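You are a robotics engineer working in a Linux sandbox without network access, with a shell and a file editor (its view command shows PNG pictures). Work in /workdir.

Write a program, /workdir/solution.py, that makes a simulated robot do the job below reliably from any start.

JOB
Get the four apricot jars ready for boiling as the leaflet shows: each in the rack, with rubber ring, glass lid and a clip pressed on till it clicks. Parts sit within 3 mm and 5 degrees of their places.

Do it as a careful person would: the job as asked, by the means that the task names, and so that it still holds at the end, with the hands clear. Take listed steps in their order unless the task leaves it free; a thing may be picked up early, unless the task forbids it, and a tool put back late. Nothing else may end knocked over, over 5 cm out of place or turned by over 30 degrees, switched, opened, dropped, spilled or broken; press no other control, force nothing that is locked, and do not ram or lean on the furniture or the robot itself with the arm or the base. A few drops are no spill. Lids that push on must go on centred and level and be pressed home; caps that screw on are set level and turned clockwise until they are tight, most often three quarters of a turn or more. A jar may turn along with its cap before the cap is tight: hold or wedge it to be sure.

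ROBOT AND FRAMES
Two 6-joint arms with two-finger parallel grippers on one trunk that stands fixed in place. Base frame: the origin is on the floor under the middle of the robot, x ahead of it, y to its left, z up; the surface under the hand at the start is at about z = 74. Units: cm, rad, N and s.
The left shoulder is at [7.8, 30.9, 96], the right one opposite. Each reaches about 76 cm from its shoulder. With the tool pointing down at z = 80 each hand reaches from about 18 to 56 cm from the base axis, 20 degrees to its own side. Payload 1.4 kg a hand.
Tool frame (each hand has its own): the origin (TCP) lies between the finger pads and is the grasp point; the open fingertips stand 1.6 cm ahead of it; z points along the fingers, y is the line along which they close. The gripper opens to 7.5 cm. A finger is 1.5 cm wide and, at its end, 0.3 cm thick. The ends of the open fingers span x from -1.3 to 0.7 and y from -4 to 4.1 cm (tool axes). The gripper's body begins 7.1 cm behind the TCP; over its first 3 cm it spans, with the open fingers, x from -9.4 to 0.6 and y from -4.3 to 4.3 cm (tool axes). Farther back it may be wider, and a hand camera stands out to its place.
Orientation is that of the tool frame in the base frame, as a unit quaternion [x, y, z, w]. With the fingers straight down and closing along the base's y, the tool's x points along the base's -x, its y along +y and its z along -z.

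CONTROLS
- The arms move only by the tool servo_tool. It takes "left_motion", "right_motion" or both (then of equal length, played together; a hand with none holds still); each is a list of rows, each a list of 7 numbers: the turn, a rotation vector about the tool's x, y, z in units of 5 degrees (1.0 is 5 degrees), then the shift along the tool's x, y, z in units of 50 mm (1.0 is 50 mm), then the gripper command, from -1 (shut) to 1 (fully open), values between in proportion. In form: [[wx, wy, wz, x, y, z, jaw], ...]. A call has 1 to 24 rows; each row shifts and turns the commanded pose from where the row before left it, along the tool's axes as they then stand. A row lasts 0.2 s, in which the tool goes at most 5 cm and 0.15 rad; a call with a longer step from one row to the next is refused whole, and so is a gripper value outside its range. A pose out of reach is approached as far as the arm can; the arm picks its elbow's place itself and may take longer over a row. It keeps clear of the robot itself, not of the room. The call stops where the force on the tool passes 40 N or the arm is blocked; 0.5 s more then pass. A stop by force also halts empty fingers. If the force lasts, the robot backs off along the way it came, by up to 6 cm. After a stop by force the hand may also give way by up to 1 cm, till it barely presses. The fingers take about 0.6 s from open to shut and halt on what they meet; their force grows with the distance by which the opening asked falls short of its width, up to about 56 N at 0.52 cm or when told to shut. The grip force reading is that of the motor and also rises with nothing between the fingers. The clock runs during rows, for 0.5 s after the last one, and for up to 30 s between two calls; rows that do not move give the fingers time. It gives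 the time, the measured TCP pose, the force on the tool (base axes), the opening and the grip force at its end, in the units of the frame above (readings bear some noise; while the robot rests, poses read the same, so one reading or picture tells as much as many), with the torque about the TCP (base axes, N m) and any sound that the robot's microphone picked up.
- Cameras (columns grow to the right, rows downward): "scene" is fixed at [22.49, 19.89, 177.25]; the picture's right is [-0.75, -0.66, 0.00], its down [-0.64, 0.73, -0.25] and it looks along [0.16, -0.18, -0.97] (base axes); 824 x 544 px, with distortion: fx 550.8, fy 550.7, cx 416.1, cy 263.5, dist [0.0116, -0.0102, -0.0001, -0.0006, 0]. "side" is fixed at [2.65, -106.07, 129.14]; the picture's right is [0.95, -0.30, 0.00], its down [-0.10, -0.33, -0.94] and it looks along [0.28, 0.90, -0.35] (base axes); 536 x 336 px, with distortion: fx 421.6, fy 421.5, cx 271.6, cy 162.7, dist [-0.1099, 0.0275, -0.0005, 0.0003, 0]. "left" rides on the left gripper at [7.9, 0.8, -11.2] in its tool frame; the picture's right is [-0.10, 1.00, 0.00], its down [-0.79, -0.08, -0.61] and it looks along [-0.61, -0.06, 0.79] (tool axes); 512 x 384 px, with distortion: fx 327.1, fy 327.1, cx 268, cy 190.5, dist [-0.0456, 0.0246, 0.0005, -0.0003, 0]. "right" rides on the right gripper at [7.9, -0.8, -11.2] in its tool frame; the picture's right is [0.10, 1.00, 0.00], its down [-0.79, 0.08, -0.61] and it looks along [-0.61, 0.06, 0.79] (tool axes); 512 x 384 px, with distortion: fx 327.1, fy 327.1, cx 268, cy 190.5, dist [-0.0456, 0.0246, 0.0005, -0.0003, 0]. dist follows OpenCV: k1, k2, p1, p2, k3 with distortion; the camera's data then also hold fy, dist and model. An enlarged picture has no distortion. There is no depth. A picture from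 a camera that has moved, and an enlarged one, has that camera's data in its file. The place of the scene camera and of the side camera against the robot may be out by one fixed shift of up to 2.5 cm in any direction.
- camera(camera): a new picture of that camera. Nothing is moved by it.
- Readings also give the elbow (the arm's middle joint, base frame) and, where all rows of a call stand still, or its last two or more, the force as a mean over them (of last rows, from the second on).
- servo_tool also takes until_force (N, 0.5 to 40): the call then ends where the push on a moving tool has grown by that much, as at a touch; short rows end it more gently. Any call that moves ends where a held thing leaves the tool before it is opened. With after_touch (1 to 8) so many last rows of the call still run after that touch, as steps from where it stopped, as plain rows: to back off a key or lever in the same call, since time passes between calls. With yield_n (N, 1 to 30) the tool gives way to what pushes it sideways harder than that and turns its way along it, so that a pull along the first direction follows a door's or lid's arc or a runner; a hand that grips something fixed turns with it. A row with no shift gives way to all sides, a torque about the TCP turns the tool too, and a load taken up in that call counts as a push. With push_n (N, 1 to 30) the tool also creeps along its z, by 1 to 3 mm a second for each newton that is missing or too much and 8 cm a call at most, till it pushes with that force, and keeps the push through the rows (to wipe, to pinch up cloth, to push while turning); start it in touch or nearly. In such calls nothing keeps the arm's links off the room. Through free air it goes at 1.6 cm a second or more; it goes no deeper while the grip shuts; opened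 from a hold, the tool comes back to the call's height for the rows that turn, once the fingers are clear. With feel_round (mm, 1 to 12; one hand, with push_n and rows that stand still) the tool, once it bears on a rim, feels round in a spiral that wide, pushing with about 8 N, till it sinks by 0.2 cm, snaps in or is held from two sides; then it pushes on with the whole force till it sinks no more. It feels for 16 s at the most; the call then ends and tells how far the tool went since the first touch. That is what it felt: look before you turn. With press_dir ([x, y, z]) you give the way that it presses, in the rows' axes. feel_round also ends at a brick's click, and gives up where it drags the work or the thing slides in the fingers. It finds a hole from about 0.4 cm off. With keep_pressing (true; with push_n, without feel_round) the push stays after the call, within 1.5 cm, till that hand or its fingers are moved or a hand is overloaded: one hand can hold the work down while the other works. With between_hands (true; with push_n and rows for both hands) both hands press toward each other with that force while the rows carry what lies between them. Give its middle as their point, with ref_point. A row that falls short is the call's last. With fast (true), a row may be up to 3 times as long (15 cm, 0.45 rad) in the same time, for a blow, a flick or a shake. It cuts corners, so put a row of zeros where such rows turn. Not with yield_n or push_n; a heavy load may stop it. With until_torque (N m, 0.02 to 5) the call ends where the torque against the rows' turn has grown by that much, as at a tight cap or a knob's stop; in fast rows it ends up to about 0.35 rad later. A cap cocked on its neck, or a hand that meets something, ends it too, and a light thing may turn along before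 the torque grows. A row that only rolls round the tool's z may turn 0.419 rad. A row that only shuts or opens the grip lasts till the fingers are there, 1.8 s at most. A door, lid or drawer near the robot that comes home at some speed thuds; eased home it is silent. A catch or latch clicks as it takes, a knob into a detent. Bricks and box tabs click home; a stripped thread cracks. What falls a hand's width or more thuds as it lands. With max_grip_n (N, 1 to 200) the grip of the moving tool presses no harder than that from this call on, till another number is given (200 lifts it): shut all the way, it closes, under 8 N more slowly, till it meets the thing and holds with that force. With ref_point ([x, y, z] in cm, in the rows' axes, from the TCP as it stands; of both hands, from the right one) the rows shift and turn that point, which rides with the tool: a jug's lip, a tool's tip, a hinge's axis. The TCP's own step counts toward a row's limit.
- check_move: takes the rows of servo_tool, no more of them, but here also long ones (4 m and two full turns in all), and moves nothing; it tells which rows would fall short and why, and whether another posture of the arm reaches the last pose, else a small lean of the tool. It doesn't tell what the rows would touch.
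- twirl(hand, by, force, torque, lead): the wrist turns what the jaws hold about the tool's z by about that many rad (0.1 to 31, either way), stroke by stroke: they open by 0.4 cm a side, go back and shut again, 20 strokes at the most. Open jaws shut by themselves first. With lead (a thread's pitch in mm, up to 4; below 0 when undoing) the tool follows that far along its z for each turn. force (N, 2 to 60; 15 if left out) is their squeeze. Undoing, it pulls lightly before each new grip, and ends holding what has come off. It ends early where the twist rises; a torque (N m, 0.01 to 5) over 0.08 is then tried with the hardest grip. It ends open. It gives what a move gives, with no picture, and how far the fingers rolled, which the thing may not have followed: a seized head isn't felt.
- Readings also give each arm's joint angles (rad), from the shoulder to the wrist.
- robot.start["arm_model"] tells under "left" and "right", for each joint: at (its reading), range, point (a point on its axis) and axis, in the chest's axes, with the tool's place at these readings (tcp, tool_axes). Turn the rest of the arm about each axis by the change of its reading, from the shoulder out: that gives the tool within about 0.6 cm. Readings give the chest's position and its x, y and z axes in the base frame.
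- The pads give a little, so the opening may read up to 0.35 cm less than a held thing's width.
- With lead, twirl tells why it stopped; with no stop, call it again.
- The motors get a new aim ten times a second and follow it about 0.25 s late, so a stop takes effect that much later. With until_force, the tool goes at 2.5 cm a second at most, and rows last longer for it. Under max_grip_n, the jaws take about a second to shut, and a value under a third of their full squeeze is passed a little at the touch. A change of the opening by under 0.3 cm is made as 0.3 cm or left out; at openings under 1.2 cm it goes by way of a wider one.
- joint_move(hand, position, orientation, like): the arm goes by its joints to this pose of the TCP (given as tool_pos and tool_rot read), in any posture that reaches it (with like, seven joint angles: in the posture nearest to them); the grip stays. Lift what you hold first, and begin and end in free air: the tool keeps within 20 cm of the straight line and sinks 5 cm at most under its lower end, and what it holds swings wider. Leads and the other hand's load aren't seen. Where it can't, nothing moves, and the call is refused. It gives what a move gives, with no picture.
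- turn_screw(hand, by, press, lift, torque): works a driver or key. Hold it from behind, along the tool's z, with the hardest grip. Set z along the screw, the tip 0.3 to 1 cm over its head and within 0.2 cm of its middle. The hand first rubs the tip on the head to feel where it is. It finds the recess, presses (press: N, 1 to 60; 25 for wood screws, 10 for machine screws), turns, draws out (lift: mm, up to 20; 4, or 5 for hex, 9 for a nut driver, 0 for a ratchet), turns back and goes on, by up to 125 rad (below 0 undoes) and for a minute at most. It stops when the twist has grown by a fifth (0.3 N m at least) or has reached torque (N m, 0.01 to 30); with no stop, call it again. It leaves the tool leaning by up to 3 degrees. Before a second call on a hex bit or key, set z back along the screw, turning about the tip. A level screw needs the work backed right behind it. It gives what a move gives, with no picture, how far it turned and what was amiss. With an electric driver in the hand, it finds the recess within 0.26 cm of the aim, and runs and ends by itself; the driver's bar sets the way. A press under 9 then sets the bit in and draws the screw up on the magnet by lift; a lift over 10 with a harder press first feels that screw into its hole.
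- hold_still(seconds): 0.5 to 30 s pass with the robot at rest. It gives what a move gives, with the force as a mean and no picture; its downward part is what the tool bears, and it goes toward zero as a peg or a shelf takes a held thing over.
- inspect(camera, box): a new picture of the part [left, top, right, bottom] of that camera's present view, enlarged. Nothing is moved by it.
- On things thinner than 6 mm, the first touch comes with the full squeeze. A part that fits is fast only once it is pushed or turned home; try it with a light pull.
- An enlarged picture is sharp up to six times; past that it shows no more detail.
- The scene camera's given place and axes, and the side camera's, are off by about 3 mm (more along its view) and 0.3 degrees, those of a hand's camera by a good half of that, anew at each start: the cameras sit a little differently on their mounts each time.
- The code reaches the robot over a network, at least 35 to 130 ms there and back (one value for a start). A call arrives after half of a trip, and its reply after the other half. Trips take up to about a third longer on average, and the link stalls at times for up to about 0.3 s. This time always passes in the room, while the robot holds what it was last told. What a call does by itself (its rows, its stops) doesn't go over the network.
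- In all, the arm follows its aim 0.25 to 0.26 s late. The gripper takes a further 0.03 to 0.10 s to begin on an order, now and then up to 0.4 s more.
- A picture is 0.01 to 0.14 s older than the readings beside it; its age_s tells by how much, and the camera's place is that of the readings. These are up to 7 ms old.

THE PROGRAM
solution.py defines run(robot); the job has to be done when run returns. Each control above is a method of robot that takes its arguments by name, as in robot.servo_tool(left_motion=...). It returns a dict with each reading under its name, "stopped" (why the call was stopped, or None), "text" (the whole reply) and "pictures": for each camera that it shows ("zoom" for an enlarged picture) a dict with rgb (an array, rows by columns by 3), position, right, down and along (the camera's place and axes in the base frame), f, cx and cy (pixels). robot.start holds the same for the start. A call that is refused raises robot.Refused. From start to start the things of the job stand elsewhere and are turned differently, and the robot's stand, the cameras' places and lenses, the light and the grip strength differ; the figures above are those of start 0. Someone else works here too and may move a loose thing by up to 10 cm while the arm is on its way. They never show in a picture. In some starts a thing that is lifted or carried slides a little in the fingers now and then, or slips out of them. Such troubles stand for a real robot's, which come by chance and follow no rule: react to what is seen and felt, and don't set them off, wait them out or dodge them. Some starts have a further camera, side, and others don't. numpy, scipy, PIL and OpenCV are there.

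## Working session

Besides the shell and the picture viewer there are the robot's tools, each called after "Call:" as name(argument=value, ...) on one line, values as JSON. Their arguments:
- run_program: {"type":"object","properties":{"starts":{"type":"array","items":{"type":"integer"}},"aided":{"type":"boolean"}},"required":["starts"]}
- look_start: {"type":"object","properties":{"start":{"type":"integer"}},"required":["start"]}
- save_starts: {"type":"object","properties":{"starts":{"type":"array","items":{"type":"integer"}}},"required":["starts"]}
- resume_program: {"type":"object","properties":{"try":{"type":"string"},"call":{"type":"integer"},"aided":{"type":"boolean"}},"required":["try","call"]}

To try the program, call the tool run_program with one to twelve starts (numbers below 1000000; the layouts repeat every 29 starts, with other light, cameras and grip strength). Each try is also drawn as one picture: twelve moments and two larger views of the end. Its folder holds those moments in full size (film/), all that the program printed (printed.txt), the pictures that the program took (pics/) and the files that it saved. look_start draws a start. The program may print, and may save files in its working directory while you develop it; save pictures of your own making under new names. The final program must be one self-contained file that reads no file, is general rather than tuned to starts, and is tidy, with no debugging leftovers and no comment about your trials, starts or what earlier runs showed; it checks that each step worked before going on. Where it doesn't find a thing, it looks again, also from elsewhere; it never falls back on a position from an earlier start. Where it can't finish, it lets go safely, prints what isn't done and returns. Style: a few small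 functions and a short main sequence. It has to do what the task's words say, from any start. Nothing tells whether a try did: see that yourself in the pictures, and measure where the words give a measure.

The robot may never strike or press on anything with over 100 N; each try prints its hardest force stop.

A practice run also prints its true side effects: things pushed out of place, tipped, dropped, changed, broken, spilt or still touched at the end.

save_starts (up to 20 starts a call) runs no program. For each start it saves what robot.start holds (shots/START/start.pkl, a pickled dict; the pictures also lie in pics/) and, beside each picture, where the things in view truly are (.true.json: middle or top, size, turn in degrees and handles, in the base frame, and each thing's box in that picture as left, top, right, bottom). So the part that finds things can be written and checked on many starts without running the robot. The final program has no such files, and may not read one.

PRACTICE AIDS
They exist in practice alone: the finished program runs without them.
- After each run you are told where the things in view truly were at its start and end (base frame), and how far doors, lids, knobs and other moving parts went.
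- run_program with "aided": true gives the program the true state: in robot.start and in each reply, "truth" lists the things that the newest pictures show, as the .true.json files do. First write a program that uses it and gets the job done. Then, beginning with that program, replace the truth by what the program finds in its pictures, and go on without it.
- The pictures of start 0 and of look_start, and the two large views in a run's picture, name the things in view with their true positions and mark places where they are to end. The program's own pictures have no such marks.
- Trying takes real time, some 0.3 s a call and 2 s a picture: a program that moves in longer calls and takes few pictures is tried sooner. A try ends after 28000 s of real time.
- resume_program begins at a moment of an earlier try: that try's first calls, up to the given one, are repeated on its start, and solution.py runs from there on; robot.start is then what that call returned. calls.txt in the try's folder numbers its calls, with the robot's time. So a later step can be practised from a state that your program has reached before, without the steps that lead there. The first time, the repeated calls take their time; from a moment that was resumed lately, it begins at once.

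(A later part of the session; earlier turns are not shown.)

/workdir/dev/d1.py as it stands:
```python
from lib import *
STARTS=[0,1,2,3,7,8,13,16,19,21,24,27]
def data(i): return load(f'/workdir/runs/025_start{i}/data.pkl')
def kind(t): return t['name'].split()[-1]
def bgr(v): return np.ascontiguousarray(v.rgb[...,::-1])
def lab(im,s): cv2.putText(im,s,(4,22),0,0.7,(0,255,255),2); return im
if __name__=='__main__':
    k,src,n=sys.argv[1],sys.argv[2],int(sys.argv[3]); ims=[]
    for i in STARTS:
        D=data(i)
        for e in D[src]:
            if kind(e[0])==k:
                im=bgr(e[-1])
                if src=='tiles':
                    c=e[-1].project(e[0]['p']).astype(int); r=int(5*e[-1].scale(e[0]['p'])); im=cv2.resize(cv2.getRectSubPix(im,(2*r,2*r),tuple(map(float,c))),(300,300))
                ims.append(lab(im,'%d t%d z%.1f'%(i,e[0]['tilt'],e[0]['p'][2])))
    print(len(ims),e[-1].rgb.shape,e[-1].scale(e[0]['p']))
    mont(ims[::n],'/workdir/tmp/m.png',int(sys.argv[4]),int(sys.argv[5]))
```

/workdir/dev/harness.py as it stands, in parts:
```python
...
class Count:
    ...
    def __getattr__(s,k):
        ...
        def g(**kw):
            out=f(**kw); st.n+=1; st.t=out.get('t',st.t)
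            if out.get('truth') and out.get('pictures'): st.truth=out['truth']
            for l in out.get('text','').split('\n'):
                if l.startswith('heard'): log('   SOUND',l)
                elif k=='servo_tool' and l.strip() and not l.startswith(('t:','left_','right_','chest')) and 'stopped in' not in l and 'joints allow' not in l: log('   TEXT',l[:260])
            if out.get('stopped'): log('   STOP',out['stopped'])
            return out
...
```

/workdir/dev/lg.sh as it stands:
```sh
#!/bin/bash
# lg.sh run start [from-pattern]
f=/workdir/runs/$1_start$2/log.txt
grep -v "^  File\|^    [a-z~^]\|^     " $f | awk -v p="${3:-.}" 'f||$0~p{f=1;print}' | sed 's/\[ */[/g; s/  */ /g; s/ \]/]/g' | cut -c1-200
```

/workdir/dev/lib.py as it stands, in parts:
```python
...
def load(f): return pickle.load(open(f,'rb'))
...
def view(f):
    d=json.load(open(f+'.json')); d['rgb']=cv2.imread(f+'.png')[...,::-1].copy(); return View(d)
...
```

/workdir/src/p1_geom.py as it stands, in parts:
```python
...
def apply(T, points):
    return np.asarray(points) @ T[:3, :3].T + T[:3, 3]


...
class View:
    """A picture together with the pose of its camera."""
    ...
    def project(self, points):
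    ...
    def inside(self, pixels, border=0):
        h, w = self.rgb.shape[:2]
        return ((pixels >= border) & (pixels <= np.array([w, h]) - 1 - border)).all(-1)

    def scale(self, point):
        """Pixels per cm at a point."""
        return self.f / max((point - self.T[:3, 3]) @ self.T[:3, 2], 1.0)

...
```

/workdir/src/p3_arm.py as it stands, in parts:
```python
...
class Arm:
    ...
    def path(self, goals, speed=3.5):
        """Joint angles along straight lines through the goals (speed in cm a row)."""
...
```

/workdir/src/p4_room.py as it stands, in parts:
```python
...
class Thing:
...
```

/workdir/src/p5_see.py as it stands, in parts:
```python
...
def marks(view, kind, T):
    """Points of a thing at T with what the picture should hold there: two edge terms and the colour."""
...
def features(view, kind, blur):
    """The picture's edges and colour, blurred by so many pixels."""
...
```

```bash
cd /workdir; dev/lg.sh 030 7 "PLAN clip"; ls runs/030_start7/ov | tail -30; ls runs/030_start7/cp | sort -n | tail -8
```

```text
 470 PLAN clip 0 right [33.8 -21.2 74.6] tilt 90 yaw -250 lean 17 r4.4 t 620 cpu 29
 475 see approach clip s0.39 d [-0.38 0.66 -0.18] r4 tilt 90.1 err [-0.44 0.59 -0.39] T 90 
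 478 lowered miss [-0.02 -0.04 -0.07] [-0. -0.2 0.1] F [-0.1, -1.1, 1.2]
 479 hold right 0.77 miss [-0.02 -0.03 -0.01]
 481 load clip #0 s0.42 (0.42) w0.77 d [-0.13 -0.35 -0.22] r [1. 0. -0.] tilt 92.1 err [-0.16 0.77 -0.45] T 92
 481 handover [33. -14. 92.] yaw 15 lean 35 take lean 0.34
 484 load clip #0 s0.58 (0.58) w0.77 d [-0.09 -0.02 0.21] r [-0. -2. 0.] tilt 56.3 err [0.97 -0.2 -1.21] T 57
 485 TRAVEL the left hand has no clear way goal [31.06 -7.43 91.85] [-0.8 0.2 2.51 -0.93 0.45 -0.08] at [14.83 62.45 100.33] [1.32 0.12 1.59 1.02 0.04 0.]
 485 TROUBLE/PRINT the left hand has no clear way
 488 load clip #0 s0.55 (0.55) w0.77 d [-0.01 0. 0.01] r [-0. -0. -0.] tilt 56.4 err [1.05 -0.19 -1.01] T 57
 496 rack [50.2 16.51 74.9] 89.8 [-1.19 -0.6 0.]
 497 id clip False s0.13 [52.36 11.13 82.56] tilt 85
 498 id clip False s0.13 [45.13 9.47 83.23] tilt 60
 499 id clip False s0.14 [54.52 20.58 82.92] tilt 115
 500 id clip False s0.14 [43.83 23.81 82.86] tilt 110
 501 id clip False s0.13 [39.19 48.01 75.57] tilt 85
 502 id clip False s0.21 [32.2 50.17 76.76] tilt 15
 503 id clip False s0.18 [47.38 48.27 75.58] tilt 92
 504 id clip False s0.17 [55.19 48.05 75.57] tilt 96
 507 id clip False s0.13 [38.56 48.42 76.26] tilt 68
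 508 id clip False s0.18 [47.59 48.24 75.56] tilt 100
 508 SURVEY [('jar', 0, 0), ('ring', 0, 0), ('lid', 0, 0), ('clip', 2, 2)]
 508 PLAN clip 0 right [50.1 -18.9 74.5] tilt 90 yaw -8 lean 12 r9.4 to [38.3 -11.4 75.6] yaw -255 lean 14 t 670 cpu 37
 511 see approach clip s0.46 d [0.13 -0.73 -0.47] r1 tilt 89.2 
 518 lowered miss [-0.01 0.06 -0.01] [-0.5 -0.3 -0.3] F [-0.6, 0.3, 0.1]
 519 hold right 0.77 miss [-0.27 0.06 -0.02]
 522 load clip #2 s0.31 (0.12) w0.77 d [-0.63 0.4 0.] r [0. -0. -1.] tilt 92.8
 529 lowered miss [0.37 0.13 -0.11] [0.7 -0.4 -0.2] F [0.1, -0.6, 0.2]
 531 PLAN clip 0 right [38. -11.5 75.6] tilt 90 yaw -225 lean 3 r3.8 t 709 cpu 38
 535 see approach clip s0.20 d [-0.36 1.91 0.2] r5 tilt 94.8 NONE
 535 TROUBLE/PRINT a clip is not where it was seen
 542 rack [50.2 16.51 74.9] 89.8 [-1.19 -0.6 0.]
 543 id clip False s0.13 [52.66 10.92 82.52] tilt 93
 544 id clip False s0.13 [45.15 9.47 83.16] tilt 60
 545 id clip False s0.14 [54.5 20.59 82.93] tilt 114
 546 id clip False s0.14 [43.83 23.81 82.85] tilt 111
 547 id clip False s0.14 [38.56 48.39 76.34] tilt 67
 548 id clip False s0.18 [30.91 48.8 76.28] tilt 61
 549 id clip False s0.18 [47.4 48.27 75.54] tilt 91
 550 id clip False s0.19 [57.08 48.75 76.28] tilt 61
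 553 id clip False s0.17 [55.2 48.04 75.56] tilt 96
 554 id clip False s0.15 [38.63 48.56 76.31] tilt 63
 554 SURVEY [('jar', 0, 0), ('ring', 0, 0), ('lid', 0, 0), ('clip', 2, 2)]
 554 PLAN clip 0 right [38.9 -29.1 74.6] tilt 90 yaw -9 lean 1 r9.5 to [37.8 -10.2 75.6] yaw -43 lean 3 t 734 cpu 45
 557 see approach clip s0.46 d [0.02 -0.92 -0.52] r1 tilt 89.8 err [-0.04 -1.05 -0.76] T 90 
 568 lowered miss [-0.12 0.02 -0.12] [-1. -0.3 0.1] F [-0.4, 1.0, 0.6]
 569 hold right 0.77 miss [-0.41 0.02 -0.08]
 573 load clip #2 s0.28 (0.22) w0.77 d [-0.49 0.37 -0.12] r [-2. -2. -1.] tilt 87.7 err [-0.29 0.79 -0.58] T 86
 577 TROUBLE/PRINT the right hand met something on its way down
 577 END t 775 cpu 46 wall 996
 577 END t 775 cpu 46 wall 996
0470_install_lid.jpg
0475_approach_clip.jpg
0481_load_clip.jpg
0484_load_clip.jpg
0488_load_clip.jpg
0497_id_clip.jpg
0498_id_clip.jpg
0499_id_clip.jpg
0500_id_clip.jpg
0501_id_clip.jpg
0502_id_clip.jpg
0503_id_clip.jpg
0504_id_clip.jpg
0507_id_clip.jpg
0508_id_clip.jpg
0511_approach_clip.jpg
0522_load_clip.jpg
0535_approach_clip.jpg
0543_id_clip.jpg
0544_id_clip.jpg
0545_id_clip.jpg
0546_id_clip.jpg
0547_id_clip.jpg
0548_id_clip.jpg
0549_id_clip.jpg
0550_id_clip.jpg
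0553_id_clip.jpg
0554_id_clip.jpg
0557_approach_clip.jpg
0573_load_clip.jpg
358.pkl
382.pkl
405.pkl
436.pkl
470.pkl
508.pkl
531.pkl
554.pkl
```

```bash
cd /workdir; dev/lg.sh 030 1 "PLAN lid" | tail -70; ls runs/030_start1/ov | tail -30
```

```text
 403 see true_seat ring s0.52 d [0.16 -0.13 -0.03] r2 tilt 0.4 err [0.06 -0.12 0.02] T 0 
 403 seat d [0.16 -0.13 -0.03]
 411 lowered miss [-0.06 0.02 0.03] [-0. 0.5 -0.1] F [0.7, -0.9, -0.9]
 415 see install lid s0.35 d [0.04 0.05 -0.17] r1 tilt 1.1 err [0.09 -0.17 -0.2] T 0 
 415 DONE lid true off [-0.1 0.1 4.2] tilt 0 yaw 
 415 PLAN lid 3 left [58.2 -0.1 75.4] tilt 1 yaw -3 lean 36 r8.5 to [42.7 23.7 83.3] yaw -13 lean 37 t 542 cpu 27
 418 see approach lid s0.36 d [0.46 -0.09 -0.05] r3 tilt 1.8 err [0.36 -0.09 -0.21] T 0 
 430 lowered miss [-0.23 0.05 -0.44] [-1.2 1.6 -0.1] F [-2.6, 1.1, 1.1]
 431 hold left 5.68 miss [-0.13 -0.1 -0.45]
 434 load lid #0 s0.24 (0.24) w5.68 d [0.06 -0.02 -0.39] r [-1. 1. 1.] tilt 6.0 err [0.28 -0.05 -0.17] T 6
 434 TROUBLE/PRINT a lid has slipped in the fingers
 437 load lid #0 s0.33 (0.33) w5.64 d [-0.03 -0.01 -0.24] r [-0. 0. 2.] tilt 13.8 err [0.4 -0.08 -0.28] T 13
 445 rack [47.93 18.92 74.9] 92.4 [-0.28 0.71 0.]
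 446 id clip False s0.19 [51.81 11.84 83.71] tilt 3
 447 id clip False s0.12 [44.21 15.46 82.79] tilt 107
 448 id clip False s0.14 [50.71 25.96 82.77] tilt 109
 451 id clip True s0.25 [57.34 51.15 76.83] tilt 9
 452 id clip False s0.23 [42.06 51.57 76.88] tilt 8
 453 id clip True s0.25 [49.35 51.38 76.83] tilt 8
 454 id clip True s0.23 [30.71 49.59 75.83] tilt 169
 454 SURVEY [('jar', 0, 0), ('ring', 0, 0), ('lid', 1, 0), ('clip', 4, 0)]
 454 PLAN lid 3 left [42.6 23.9 83.2] tilt 0 yaw -18 lean 20 r9.8 to [42.7 23.7 83.3] yaw -13 lean 20 t 587 cpu 35
 457 see approach lid s0.27 d [0.24 -0.16 -1.11] r5 tilt 3.4 
 464 lowered miss [-0. 0.04 -0.03] [-0.4 -0.3 0.3] F [-2.0, -0.5, 1.6]
 465 hold left 5.74 miss [-0.21 0.06 -0.05]
 468 load lid #0 s0.22 (0.22) w5.74 d [-0.08 -0.01 0.07] r [0. -1. 1.] tilt 6.0
 468 TROUBLE/PRINT a lid has slipped in the fingers
 471 load lid #0 s0.20 (0.20) w5.71 d [-0.08 0. 0.07] r [0. -1. 1.] tilt 12.6
 473 TEXT stops so far: 1, the hardest at 48 N
 473 STOP stopped in row 6 (left hand): the force on the tool passed its limit at 48 N (the readings are from after the stop); the commanded pose is now the measured one
 474 TEXT stops so far: 1, the hardest at 48 N
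 475 TEXT stops so far: 1, the hardest at 48 N
 477 TEXT stops so far: 1, the hardest at 48 N
 478 TEXT stops so far: 1, the hardest at 48 N
 480 rack [47.97 18.91 74.9] 92.4 [-0.28 0.71 0.]
 481 id clip False s0.20 [51.83 11.82 83.72] tilt 3
 482 id clip False s0.13 [44.27 15.46 82.82] tilt 107
 483 id clip False s0.14 [50.74 25.95 82.78] tilt 108
 484 id lid False s0.16 [41.7 24.79 84.08] tilt 17
 486 id clip True s0.23 [42.06 51.57 76.86] tilt 7
 487 id clip True s0.25 [57.37 51.16 76.78] tilt 8
 489 id clip True s0.24 [49.3 51.37 76.81] tilt 8
 489 SURVEY [('jar', 0, 0), ('ring', 0, 0), ('lid', 1, 0), ('clip', 4, 0)]
 489 PLAN lid 3 left [58.1 0.1 75.3] tilt 1 yaw -5 lean 36 r8.8 to [42.8 23.7 83.3] yaw -13 lean 37 t 632 cpu 41
 490 TEXT stops so far: 1, the hardest at 48 N
 491 TEXT stops so far: 1, the hardest at 48 N
 492 TEXT stops so far: 1, the hardest at 48 N
 493 see approach lid s0.38 d [0.43 -0.04 0.03] r3 tilt 1.7 err [0.35 -0.06 -0.16] T 0 
 494 TEXT stops so far: 1, the hardest at 48 N
 495 TEXT stops so far: 1, the hardest at 48 N
 496 TEXT stops so far: 1, the hardest at 48 N
 497 TEXT stops so far: 1, the hardest at 48 N
 498 TEXT stops so far: 1, the hardest at 48 N
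 499 TEXT stops so far: 1, the hardest at 48 N
 500 TEXT stops so far: 1, the hardest at 48 N
 501 TEXT stops so far: 1, the hardest at 48 N
 502 TEXT stops so far: 1, the hardest at 48 N
 503 TEXT stops so far: 1, the hardest at 48 N
 504 TEXT stops so far: 1, the hardest at 48 N
 505 TEXT stops so far: 1, the hardest at 48 N
 505 lowered miss [0.01 0.11 -0.44] [-1.4 1.1 0.3] F [-3.3, 1.8, 0.4]
 506 TEXT stops so far: 1, the hardest at 48 N
 506 hold left 5.68 miss [-0.04 -0.01 -0.46]
 507 TEXT stops so far: 1, the hardest at 48 N
 508 TEXT stops so far: 1, the hardest at 48 N
 509 load lid #0 s0.27 (0.27) w5.68 d [0.05 -0.02 -0.27] r [-2. 1. 0.] tilt 6.5 err [0.15 -0.11 -0.26] T 7
 510 see true_seat ring s0.08 d [-0.21 -0.74 0.2] r3 tilt 2.7 NONE
 510 TROUBLE/PRINT the seat for a lid is not where it was
 510 END t 667 cpu 42 wall 880
 510 END t 667 cpu 42 wall 880
0376_load_lid.jpg
0377_true_seat_ring.jpg
0385_install_lid.jpg
0388_approach_lid.jpg
0402_load_lid.jpg
0403_true_seat_ring.jpg
0415_install_lid.jpg
0418_approach_lid.jpg
0434_load_lid.jpg
0437_load_lid.jpg
0446_id_clip.jpg
0447_id_clip.jpg
0448_id_clip.jpg
0451_id_clip.jpg
0452_id_clip.jpg
0453_id_clip.jpg
0454_id_clip.jpg
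0457_approach_lid.jpg
0468_load_lid.jpg
0471_load_lid.jpg
0481_id_clip.jpg
0482_id_clip.jpg
0483_id_clip.jpg
0484_id_lid.jpg
0486_id_clip.jpg
0487_id_clip.jpg
0489_id_clip.jpg
0493_approach_lid.jpg
0509_load_lid.jpg
0510_true_seat_ring.jpg
```

```bash
cd /workdir; cat dev/mont.py; python dev/mont.py tmp/m.jpg 4 400 runs/030_start7/ov/{0475_approach_clip,0481_load_clip,0484_load_clip,0488_load_clip,0511_approach_clip,0522_load_clip,0535_approach_clip,0557_approach_clip,0573_load_clip,0497_id_clip,0502_id_clip,0503_id_clip}.jpg; python dev/mont.py tmp/m2.jpg 4 400 runs/030_start1/ov/{0376_load_lid,0402_load_lid,0418_approach_lid,0434_load_lid,0437_load_lid,0446_id_clip,0451_id_clip,0457_approach_lid,0468_load_lid,0471_load_lid,0509_load_lid,0510_true_seat_ring}.jpg; ls runs/030_start7 runs/030_start7/film
```

```text
import sys, cv2, numpy as np
def mont(files,out,cols=3,w=None,label=True):
    ims=[cv2.imread(f) if isinstance(f,str) else f for f in files]
    if w: ims=[cv2.resize(i,(w,int(i.shape[0]*w/i.shape[1])),interpolation=cv2.INTER_AREA) for i in ims]
    H=max(i.shape[0] for i in ims);W=max(i.shape[1] for i in ims)
    rows=(len(ims)+cols-1)//cols
    M=np.zeros((rows*H,cols*W,3),np.uint8)
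    for k,i in enumerate(ims):
        i=i.copy()
        if label and isinstance(files[k],str): cv2.putText(i,files[k].split('/')[-1][:-4],(3,14),0,0.5,(0,255,255),1)
        M[k//cols*H:k//cols*H+i.shape[0],k%cols*W:k%cols*W+i.shape[1]]=i
    cv2.imwrite(out,M)
if __name__=='__main__':
    mont(sys.argv[4:],sys.argv[1],int(sys.argv[2]),int(sys.argv[3]) or None)
runs/030_start7:
calls.txt
cp
dump
film
film.png
log.txt
ov
pics
printed.txt
solution.py

runs/030_start7/film:
00_0s.png
01_25s.png
02_67s.png
03_97s.png
04_137s.png
05_193s.png
06_269s.png
07_374s.png
08_514s.png
09_605s.png
10_706s.png
11_775s.png
```

View /workdir/tmp/m.jpg

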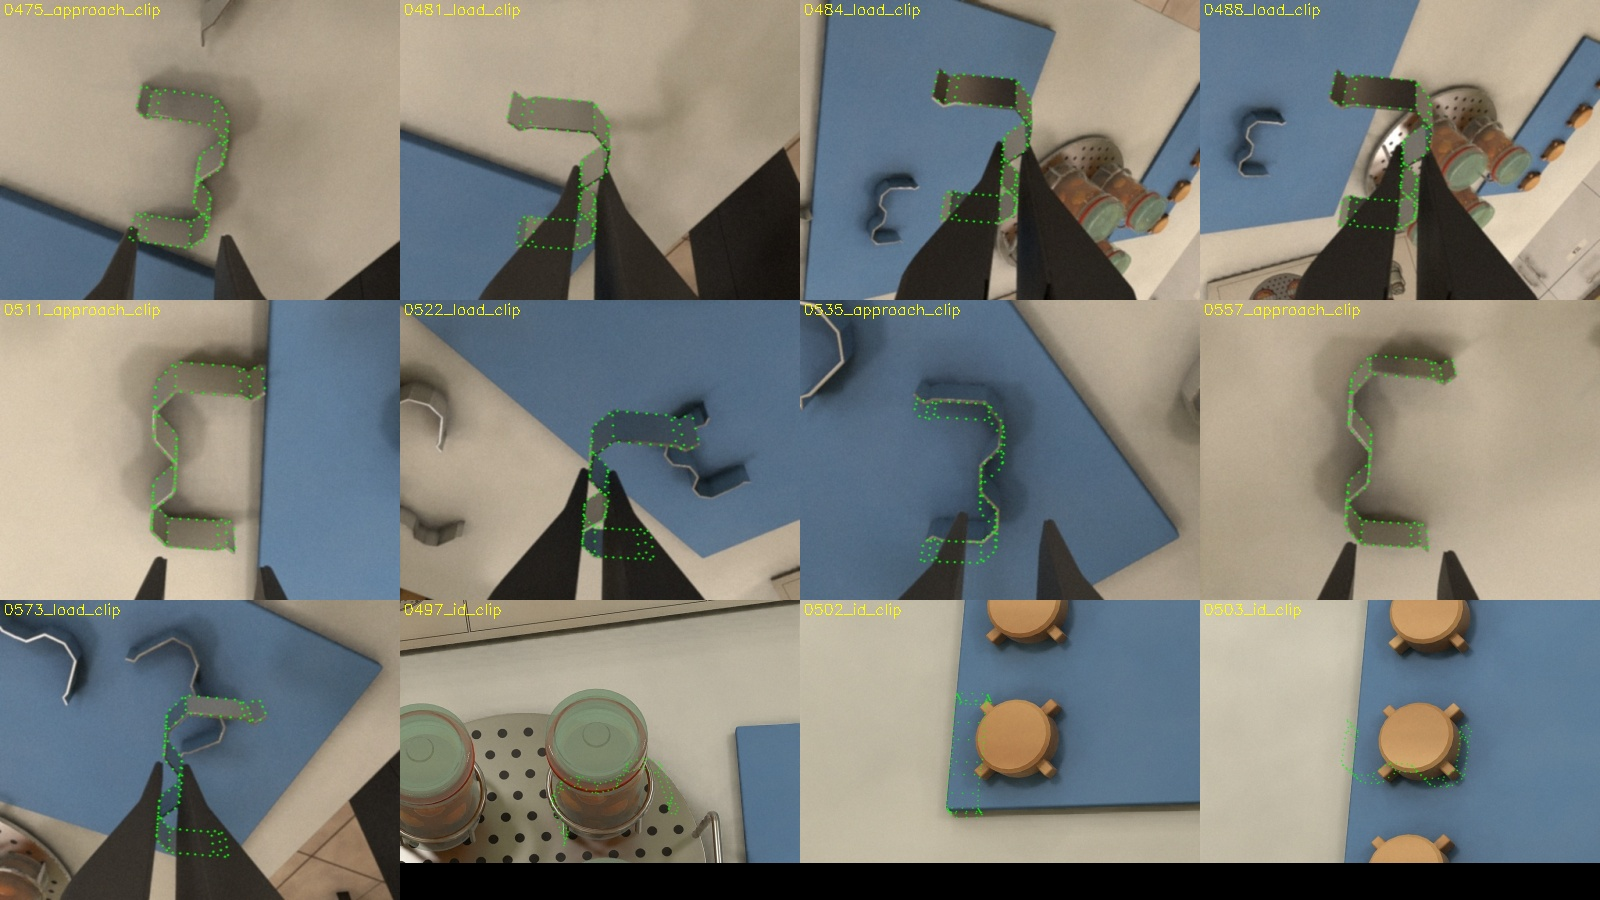

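View /workdir/tmp/m2.jpg

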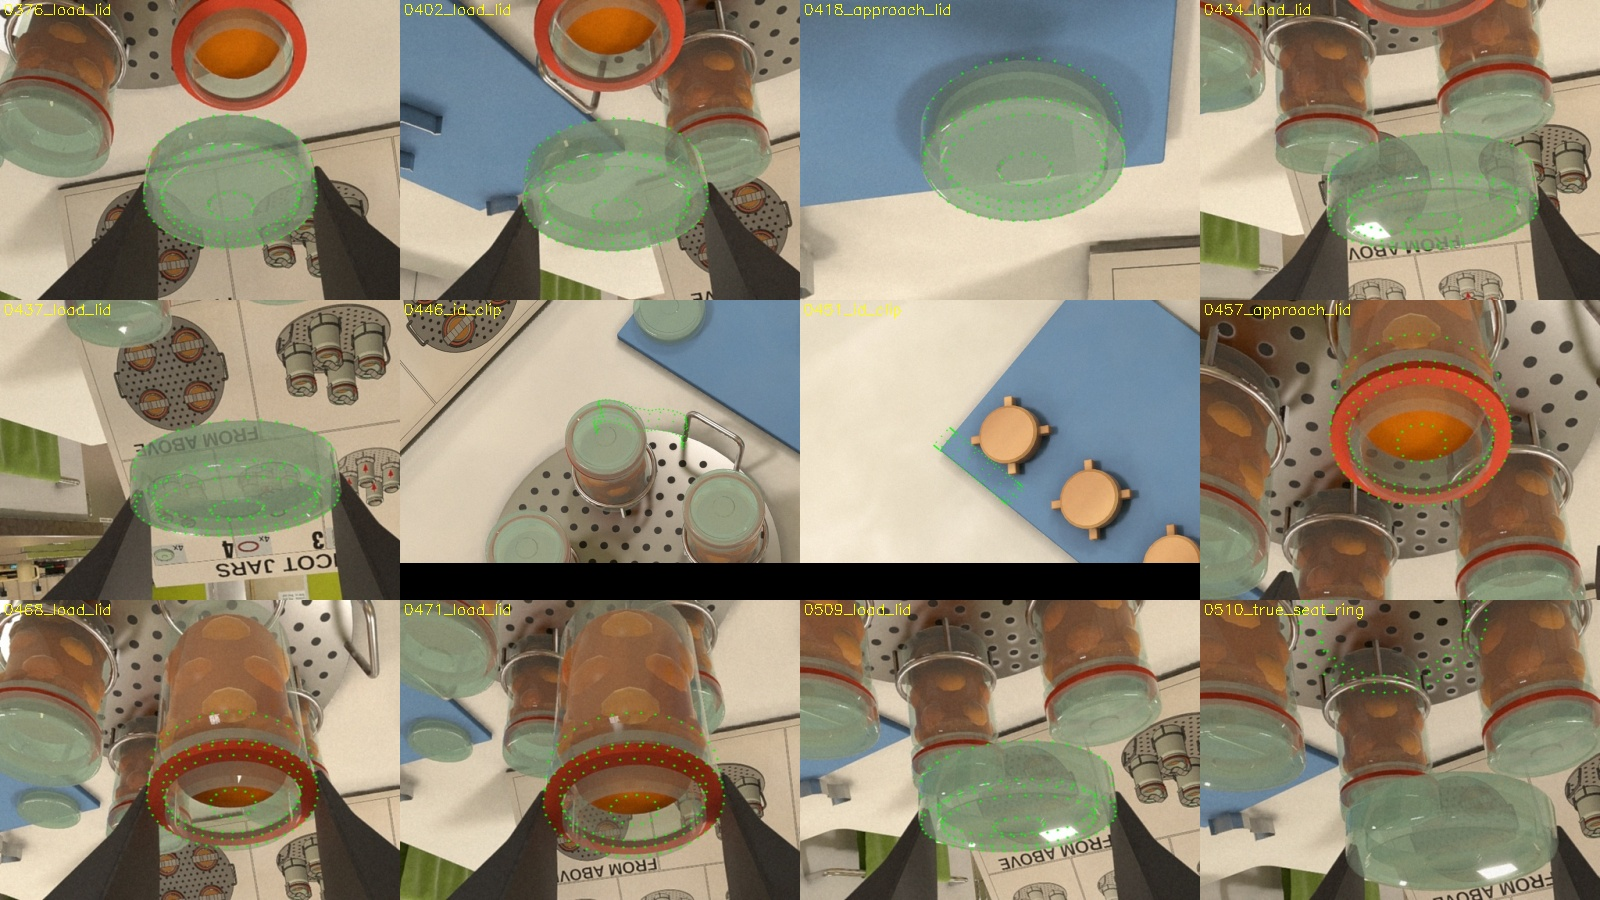

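```bash
cd /workdir; cat dev/lib.py dev/p1.py dev/t2.py; ls dev shots | head -100; python - <<'E'
import json
print(json.dumps(json.load(open('shots/13/pics/000_scene.true.json')))[:2500])
E
```

```text
import glob,pickle,time,sys,os
for f in sorted(glob.glob('/workdir/src/p*.py')): exec(compile(open(f).read(),f,'exec'))
np.set_printoptions(precision=2,suppress=True,linewidth=170)
sys.path.insert(0,'/workdir/dev')
from mont import mont
from t1 import truth
def load(f): return pickle.load(open(f,'rb'))
import json
def view(f):
    d=json.load(open(f+'.json')); d['rgb']=cv2.imread(f+'.png')[...,::-1].copy(); return View(d)
def save(f,rgb): cv2.imwrite(f,np.ascontiguousarray(rgb[...,::-1]))
# offline planner test from saved scene data
import harness
from d1 import *
from lib import *
import lib
class FakeScene:
    def __init__(s,D): s.D=D; s.wide=View(D['wide'].picture,D['wide'].T); s.white=s.wide.white=white_of(s.wide,D['rack'])
    def look(s,points):
        c=points.mean(0); t,v=min(s.D['tiles'],key=lambda e:norm((e[0]['p']-c)[:2]))
        if norm((t['p']-c)[:2])>3.5: v=s.D['whole']
        return View(v.picture,v.T,s.white)
class Rob: pass
harness.log=lambda *a: builtins.print(*a) if a[0]=="  id" and os.environ.get("V") else None; harness.overlay=lambda t: None
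import builtins
for i in [int(a) for a in sys.argv[1:]]:
    D=data(i); rb=Rob(); rb.start=load(f'shots/{i}/start.pkl'); r=Room(rb); r.scene=FakeScene(D); r.rack=D['rack']
    for a in (r.left,r.right): a.u=a.solve(PARK[a.side]); a.error[17:20]=D['off']
    r.mats,r.leaflet=find_mats(r.scene.wide),find_leaflet(r.scene.wide,r.rack)
    f='/workdir/tmp/things%d.pkl'%i
    if os.path.exists(f): r.things=load(f)
    else:
        for k in (['ring'],['jar'],['lid'],KINDS): r.find(r.scene,r.scene.wide,k,2)
        pickle.dump(r.things,open(f,'wb'))
    builtins.print('--',i,[len(r.loose(k)) for k in KINDS],[np.sort(h) for f,h in r.mats],len(outlooks(r,r.left)),len(outlooks(r,r.right)))
    n=0
    while open_steps(r) and n<30:
        n+=1; k,h=open_steps(r)[0]; t0=time.time()
        if not r.loose(k): break
        try: m=plan(r,k,h)
        except Trouble as e: builtins.print(e,[t.middle for t in r.loose(k)]); r.scene=None; r.left.robot=r.right.robot=None; pickle.dump(r,open('/workdir/tmp/fail%d.pkl'%i,'wb')); m=r.loose(k)[0]; m.T=r.seat(k,h); m.holder=h; continue
        s=''
        if m.goals is None:
            r.things.remove(m.thing); r.right.load=Thing('clip',inv(m.grip.T))
            try: T,g=plan_handover(r,h); s='HO %s %s take %.2f'%(T[:3,3],harness.lean_of(T),-g.T[2,0])
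            except Trouble as e: s=str(e)
            r.things.append(m.thing)
        builtins.print(k,h,m.arm.side,m.thing.middle.round(0),harness.lean_of(m.thing.T@m.grip.T),'r%.1f'%m.rating,*(() if m.goal is None else ('to',m.goal[:3,3].round(0),harness.lean_of(m.goal@m.grip.T))),s,'%.1fs'%(time.time()-t0))
        if m.goal is None or norm(m.goal[:3,3]-r.seat(k,h)[:3,3])<1: m.thing.T=r.seat(k,h); m.thing.holder=h
        else: m.thing.T=settled(k,m.goal)
from lib import *
for i in range(29):
    T=truth(i); s=''
    for k in ('rack','jar','ring','lid','clip'):
        L=[t for t in T if t['name'].split()[-1]==k]
        if k=='rack': s+='rack (%.0f,%.0f) y%d |'%(*L[0]['centre'][:2],L[0]['yaw']); continue
        if k=='ring': s+=' R x%.0f-%.0f y%.0f |'%(min(t['centre'][0] for t in L),max(t['centre'][0] for t in L),np.mean([t['centre'][1] for t in L])); continue
        s+=' '+k[0].upper()+' '.join('%.0f,%.0f%s'%(*t['centre'][:2],('t%d'%t['tilt']) if (k!='clip' and t['tilt']>2) or (k=='clip' and abs(t['tilt']-90)>3) else '') for t in L)+' |'
    print(i,s)
dev:
__pycache__
arm0.py
b1.py
base.py
c1.py
d1.py
d2.py
d3.py
d4.py
d5.py
d6.py
ed.py
exp.py
f1.py
f2.py
f3.py
f4.py
h1.py
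harness.py
j1.py
k1.py
k2.py
kin.py
l1.py
l2.py
last.sh
lg.sh
lib.py
m1.py
m2.py
mont.py
p1.py
r1.py
r2.py
r3.py
r4.py
r5.py
reach.py
s1.py
t1.py
t2.py

shots:
0
1
10
11
12
13
14
15
16
17
18
19
2
20
21
22
23
24
25
26
27
28
29
3
30
31
4
5
6
7
8
9
{"time_s": 0.0, "things": [{"name": "boiling rack", "centre": [50.5, 4.8, 76.4], "size": [23.9, 22.4, 4.9], "yaw": 91.0, "tilt": 0, "foot_top_z": [74.0, 78.9], "box": [319, 172, 477, 308]}, {"name": "apricot jar", "centre": [31.4, 23.7, 79.0], "size": [5.8, 5.8, 8.4], "yaw": 105.0, "tilt": 0, "foot_top_z": [74.8, 83.2], "box": [268, 354, 317, 402]}, {"name": "rubber ring", "centre": [33.8, 33.5, 75.9], "size": [5.8, 5.8, 0.3], "yaw": -90.0, "tilt": 0, "foot_top_z": [75.8, 76.1], "box": [208, 359, 248, 399]}, {"name": "glass lid", "centre": [33.8, -15.5, 75.4], "size": [5.8, 5.8, 1.2], "yaw": -90.0, "tilt": 0, "foot_top_z": [74.8, 76.0], "box": [533, 293, 573, 332]}, {"name": "apricot jar", "centre": [41.6, 23.7, 79.0], "size": [5.8, 5.8, 8.4], "yaw": -90.0, "tilt": 0, "foot_top_z": [74.8, 83.2], "box": [258, 284, 306, 333]}, {"name": "rubber ring", "centre": [41.6, 33.5, 75.9], "size": [5.8, 5.8, 0.3], "yaw": -90.0, "tilt": 0, "foot_top_z": [75.8, 76.1], "box": [202, 308, 241, 347]}, {"name": "glass lid", "centre": [41.6, -15.5, 75.4], "size": [5.8, 5.8, 1.2], "yaw": -90.0, "tilt": 0, "foot_top_z": [74.8, 76.0], "box": [520, 245, 559, 283]}, {"name": "apricot jar", "centre": [49.4, 23.7, 79.0], "size": [5.8, 5.8, 8.4], "yaw": -90.0, "tilt": 0, "foot_top_z": [74.8, 83.2], "box": [250, 234, 298, 284]}, {"name": "rubber ring", "centre": [49.4, 33.5, 75.9], "size": [5.8, 5.8, 0.3], "yaw": -90.0, "tilt": 0, "foot_top_z": [75.8, 76.1], "box": [196, 260, 234, 297]}, {"name": "glass lid", "centre": [49.4, -15.5, 75.4], "size": [5.8, 5.8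, 1.2], "yaw": -90.0, "tilt": 0, "foot_top_z": [74.8, 76.0], "box": [508, 199, 546, 236]}, {"name": "apricot jar", "centre": [63.5, 24.1, 78.6], "size": [5.8, 5.8, 8.4], "yaw": -107.0, "tilt": 11, "foot_top_z": [73.8, 83.5], "box": [236, 149, 284, 205]}, {"name": "rubber ring", "centre": [57.2, 33.5, 75.9], "size": [5.8, 5.8, 0.3], "yaw": -90.0, "tilt": 0, "foot_top_z": [75.8, 76.1], "box": [190, 213, 229, 249]}, {"name": "glass lid", "centre": [62.8, -17.5, 75.1], "size": [5.8, 5.8, 1.2], "yaw": 114.0, "tilt": 10, "foot_top_z": [73.8, 76.4], "box": [499, 125, 536, 158]}, {"name": "spring clip", "centre": [28.1, -26.7, 75.6], "size": [6.7, 1.6, 3.2], "yaw": -83.0, "tilt": 180, "foot_top_z": [74.0, 77.2], "box": [613, 319, 663, 347]}, {"name": "spring clip", "centre": [33.8, -36.0, 74.8], "size": [6.7, 1.6, 3.2], "yaw": -28.0, "tilt": 90, "foot_top_z": [74.0, 75.6], "box": [665, 263, 696, 308]}, {"name": "spring clip", "centre": [43.
```

```bash
cd /workdir; cat dev/t1.py | head -30; OMP_NUM_THREADS=1 python dev/t2.py; cat dev/d1.py
```

```text
import json,glob
def truth(i):
    d={}
    for f in glob.glob(f'shots/{i}/pics/*.true.json'):
        for t in json.load(open(f))['things']:
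            d[(t['name'],tuple(t['centre']))]=t
    return [d[k] for k in sorted(d)]
if __name__=='__main__':
  for i in range(32):
    print('--',i)
    T=truth(i)
    for n in ['boiling rack','apricot jar','rubber ring','glass lid','spring clip']:
        L=[t for t in T if t['name']==n]
        if n=='rubber ring': print('  ring',len(L),L[0]['centre'],L[-1]['centre'],L[0]['size']); continue
        print(' ',n.split()[1],L[0]['size'] if i<2 or n=='boiling rack' else '',' '.join('(%.0f,%.0f,%.1f y%.0f t%.0f)'%(*t['centre'],t['yaw'],t['tilt']) for t in L))
    print('  other',set(t['name'] for t in T)-set(['boiling rack','apricot jar','rubber ring','glass lid','spring clip']), set(tuple(t['size']) for t in T)) if i in (5,17) else None
0 rack (45,10) y-94 | J29,29 37,29 45,31 60,30t89 | R x29-52 y38 | L26,-7t11 37,-10 44,-10 67,-13 | C29,-21 37,-25 50,-28t117 |
1 rack (48,18) y-88 | J28,39t13 42,39 49,39 57,39 | R x34-57 y48 | L31,4t11 42,-1 49,-1 59,-1 | C39,-10 41,-16t98 63,-12 |
2 rack (44,8) y-89 | J28,30 37,28 45,29 59,30t11 | R x29-52 y38 | L26,-14 37,-12 45,-11 55,-13 | C31,-28t94 38,-22t0 48,-28t79 |
3 rack (55,2) y-90 | J39,24 47,24 54,24 62,24 | R x39-62 y34 | L35,-13t11 45,-19 55,-16 75,-22 | C37,-36 48,-33t106 56,-25 |
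4 rack (45,19) y-10 | J29,39 37,39 44,39 61,51 | R x29-52 y48 | L29,-0 37,-0 44,-0 59,-1 | C26,-10 48,-11 49,-18t108 |
5 rack (46,9) y-14 | J34,29 42,29 49,29 58,31 | R x34-57 y38 | L30,-13 42,-10 49,-10 68,-18 | C32,-23 36,-31 40,-24 |
6 rack (46,14) y-84 | J27,36 35,35 43,35 61,46 | R x28-51 y45 | L27,-3 37,-6 46,-6 61,-11 | C26,-15 36,-14 37,-22t119 |
7 rack (51,17) y-90 | J34,39 42,39 49,39 63,40t15 | R x34-57 y48 | L34,-0 42,-0 49,-0 58,-4 | C36,-20 40,-28 48,-9 |
8 rack (52,12) y-90 | J33,35 41,34 48,34 66,40 | R x34-57 y44 | L31,-3t13 40,-6 48,-6 67,-12 | C37,-14 41,-22t85 44,-14 |
9 rack (57,10) y-87 | J39,29 47,29 54,29 71,39 | R x39-62 y38 | L34,-8t10 43,-8 54,-10 64,-9 | C39,-31 40,-17 52,-27t80 |
10 rack (58,4) y-86 | J39,24 47,24 54,24 64,25 | R x39-62 y34 | L39,-11t13 47,-16 55,-15 69,-20 | C45,-28 48,-35 60,-24 |
11 rack (51,10) y-96 | J32,30 41,29 49,29 65,34 | R x33-57 y39 | L30,-7t11 42,-10 49,-10 63,-10t9 | C34,-31 38,-19 63,-21t112 |
12 rack (53,4) y-88 | J34,24 42,24 49,24 63,24t12 | R x34-57 y34 | L30,-13t12 44,-17 54,-17 65,-16 | C42,-41 42,-30t98 44,-24 |
13 rack (50,5) y91 | J31,24 42,24 49,24 64,24t11 | R x34-57 y34 | L34,-16 42,-16 49,-16 63,-18t10 | C28,-27t180 34,-36 44,-31t109 |
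14 rack (47,20) y-89 | J28,40 36,40 43,39 54,38 | R x29-52 y49 | L26,2t12 37,2 45,-3 53,-0 | C27,-16 35,-16t84 48,-14 |
15 rack (52,6) y1 | J37,24 45,24 53,24 66,23t14 | R x38-61 y34 | L38,-13 46,-14 54,-16 68,-12t9 | C36,-23 44,-29 51,-25 |
16 rack (43,14) y-86 | J29,34 37,34 44,34 52,34 | R x29-52 y44 | L28,-6 36,-6 44,-4 54,-8 | C32,-13 35,-25 46,-13 |
17 rack (52,4) y-90 | J34,24 42,24 49,24 64,25t10 | R x34-57 y34 | L34,-12 42,-14 49,-16 59,-22 | C37,-34 46,-33t115 60,-32 |
18 rack (44,14) y-92 | J28,34 36,36 43,34 54,35 | R x28-51 y44 | L25,-6t15 34,-3 44,-4 59,-11t9 | C33,-22 38,-18 61,-21 |
19 rack (57,25) y-92 | J37,45 47,44 54,44 66,46 | R x39-62 y54 | L37,8t15 47,4 54,4 67,1t13 | C47,-14t174 47,-5 55,-15 |
20 rack (48,13) y-8 | J27,36 36,34 44,34 69,43 | R x28-52 y44 | L28,-1t14 37,-6 44,-6 53,-13 | C33,-16 42,-13 45,-22t81 |
21 rack (53,21) y-90 | J36,40 47,40 54,39 71,46 | R x39-62 y48 | L37,-2 47,-0 55,2 65,3t12 | C37,-15 45,-9 68,-16t74 |
22 rack (41,15) y-88 | J29,34 37,34 44,34 54,34 | R x29-52 y44 | L26,-10 37,-6 45,-4 58,-13t11 | C27,-24 34,-24t94 42,-13 |
23 rack (40,19) y-90 | J24,39 32,39 39,39 48,40 | R x24-47 y48 | L24,1 31,1 39,1 54,1 | C19,-7t99 30,-12 40,-8 |
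24 rack (42,14) y173 | J24,34 32,34 39,34 47,34 | R x24-47 y44 | L24,-4 32,-6 39,-6 53,-7t9 | C28,-24 35,-13 42,-24 |
25 rack (51,8) y-94 | J33,30 41,29 49,29 62,28t15 | R x34-57 y39 | L29,-7t10 42,-10 49,-10 57,-10 | C36,-18 36,-32 59,-25t97 |
26 rack (49,19) y-88 | J28,40 36,40 44,39 55,39 | R x29-52 y49 | L28,-0 36,-0 44,0 52,0 | C27,-17 47,-11 57,-16t112 |
27 rack (39,13) y-95 | J24,34 32,34 39,34 47,34 | R x24-47 y44 | L21,-1t10 32,-6 39,-6 55,-6 | C32,-20 37,-22 44,-18 |
28 rack (44,9) y-88 | J27,30 35,30 43,29 61,32 | R x28-51 y39 | L26,-10 37,-10 44,-10 54,-9 | C26,-26t109 35,-24 42,-30 |
from lib import *
STARTS=[0,1,2,3,7,8,13,16,19,21,24,27]
def data(i): return load(f'/workdir/runs/025_start{i}/data.pkl')
def kind(t): return t['name'].split()[-1]
def bgr(v): return np.ascontiguousarray(v.rgb[...,::-1])
def lab(im,s): cv2.putText(im,s,(4,22),0,0.7,(0,255,255),2); return im
if __name__=='__main__':
    k,src,n=sys.argv[1],sys.argv[2],int(sys.argv[3]); ims=[]
    for i in STARTS:
        D=data(i)
        for e in D[src]:
            if kind(e[0])==k:
                im=bgr(e[-1])
                if src=='tiles':
                    c=e[-1].project(e[0]['p']).astype(int); r=int(5*e[-1].scale(e[0]['p'])); im=cv2.resize(cv2.getRectSubPix(im,(2*r,2*r),tuple(map(float,c))),(300,300))
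                ims.append(lab(im,'%d t%d z%.1f'%(i,e[0]['tilt'],e[0]['p'][2])))
    print(len(ims),e[-1].rgb.shape,e[-1].scale(e[0]['p']))
    mont(ims[::n],'/workdir/tmp/m.png',int(sys.argv[4]),int(sys.argv[5]))
```

```bash
cd /workdir; sed -i "s/and 'stopped in' not in l and 'joints allow' not in l/and 'stopped in' not in l and 'joints allow' not in l and 'stops so far' not in l/" dev/harness.py
cat > dev/c2.py <<'E'
from lib import *
def colour(view,th):
    p,t=marks(view,th.kind,th.T); px=view.project(apply(th.T,p)); ins=view.inside(px)
    f=features(view,th.kind,0.07*view.scale(th.middle))[...,2]; v=cv2.remap(f,np.float32(px)[None],None,cv2.INTER_LINEAR)[0]
    return v[(t[:,2]>0)&ins].mean(), v[(t[:,2]<0)&ins].mean()
import collections
R=collections.defaultdict(list)
for f in sorted(glob.glob('/workdir/runs/0[23]*/dump/*_*.pkl')):
    n=os.path.basename(f)[:-4].split('_'); k=n[-1]
    if k=='clip': continue
    d=load(f); v=View(d['pic'],d['T'],d['white']); th=Thing(k,d['found'])
    R[k,n[1]].append((round(float(colour(v,th)[0]),2),f.split('/')[3][:3]+'s'+f.split('/')[3][9:]+':'+n[0]))
for k in sorted(R): 
    L=sorted(R[k]); print(k,len(L),L[:5],'med',L[len(L)//2][0])
E
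cd dev; OMP_NUM_THREADS=1 python c2.py
```

```text
('jar', 'approach') 22 [(0.3, '028s8:0196'), (0.39, '030s1:0059'), (0.4, '030s8:0134'), (0.42, '028s8:0119'), (0.42, '028s8:0306')] med 0.48
('jar', 'install') 16 [(0.36, '030s8:0162'), (0.4, '028s8:0085'), (0.4, '028s8:0144'), (0.41, '030s8:0191'), (0.42, '030s8:0088')] med 0.45
('jar', 'load') 19 [(0.32, '028s8:0262'), (0.33, '030s8:0070'), (0.35, '030s8:0108'), (0.37, '028s8:0071'), (0.37, '030s1:0160')] med 0.39
('jar', 'true') 10 [(0.51, '030s7:0219'), (0.53, '030s7:0269'), (0.55, '030s8:0287'), (0.56, '030s1:0241'), (0.58, '030s7:0349')] med 0.6
('lid', 'approach') 10 [(0.0, '030s1:0457'), (0.13, '030s7:0361'), (0.15, '030s7:0385'), (0.15, '030s7:0439'), (0.29, '030s1:0388')] med 0.3
('lid', 'install') 7 [(0.31, '030s7:0405'), (0.4, '030s7:0382'), (0.43, '030s7:0470'), (0.46, '030s7:0436'), (0.51, '030s1:0360')] med 0.46
('lid', 'load') 12 [(0.0, '030s1:0468'), (0.0, '030s1:0471'), (0.57, '030s7:0370'), (0.57, '030s7:0397'), (0.68, '030s1:0434')] med 0.75
('ring', 'approach') 11 [(0.18, '030s8:0319'), (0.28, '030s7:0189'), (0.36, '030s7:0236'), (0.37, '030s8:0263'), (0.42, '030s7:0282')] med 0.51
('ring', 'install') 10 [(0.16, '030s8:0295'), (0.18, '030s7:0233'), (0.22, '030s7:0279'), (0.27, '030s8:0260'), (0.29, '030s7:0319')] med 0.3
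('ring', 'load') 10 [(0.39, '030s7:0348'), (0.41, '030s7:0218'), (0.42, '030s7:0310'), (0.46, '030s8:0245'), (0.48, '030s1:0282')] med 0.48
('ring', 'open') 11 [(0.26, '030s8:0328'), (0.34, '030s7:0335'), (0.4, '030s7:0208'), (0.41, '030s1:0305'), (0.47, '030s7:0253')] med 0.49
('ring', 'true') 8 [(0.0, '030s1:0510'), (0.11, '030s7:0371'), (0.16, '030s7:0398'), (0.28, '030s1:0348'), (0.32, '030s1:0377')] med 0.32
```

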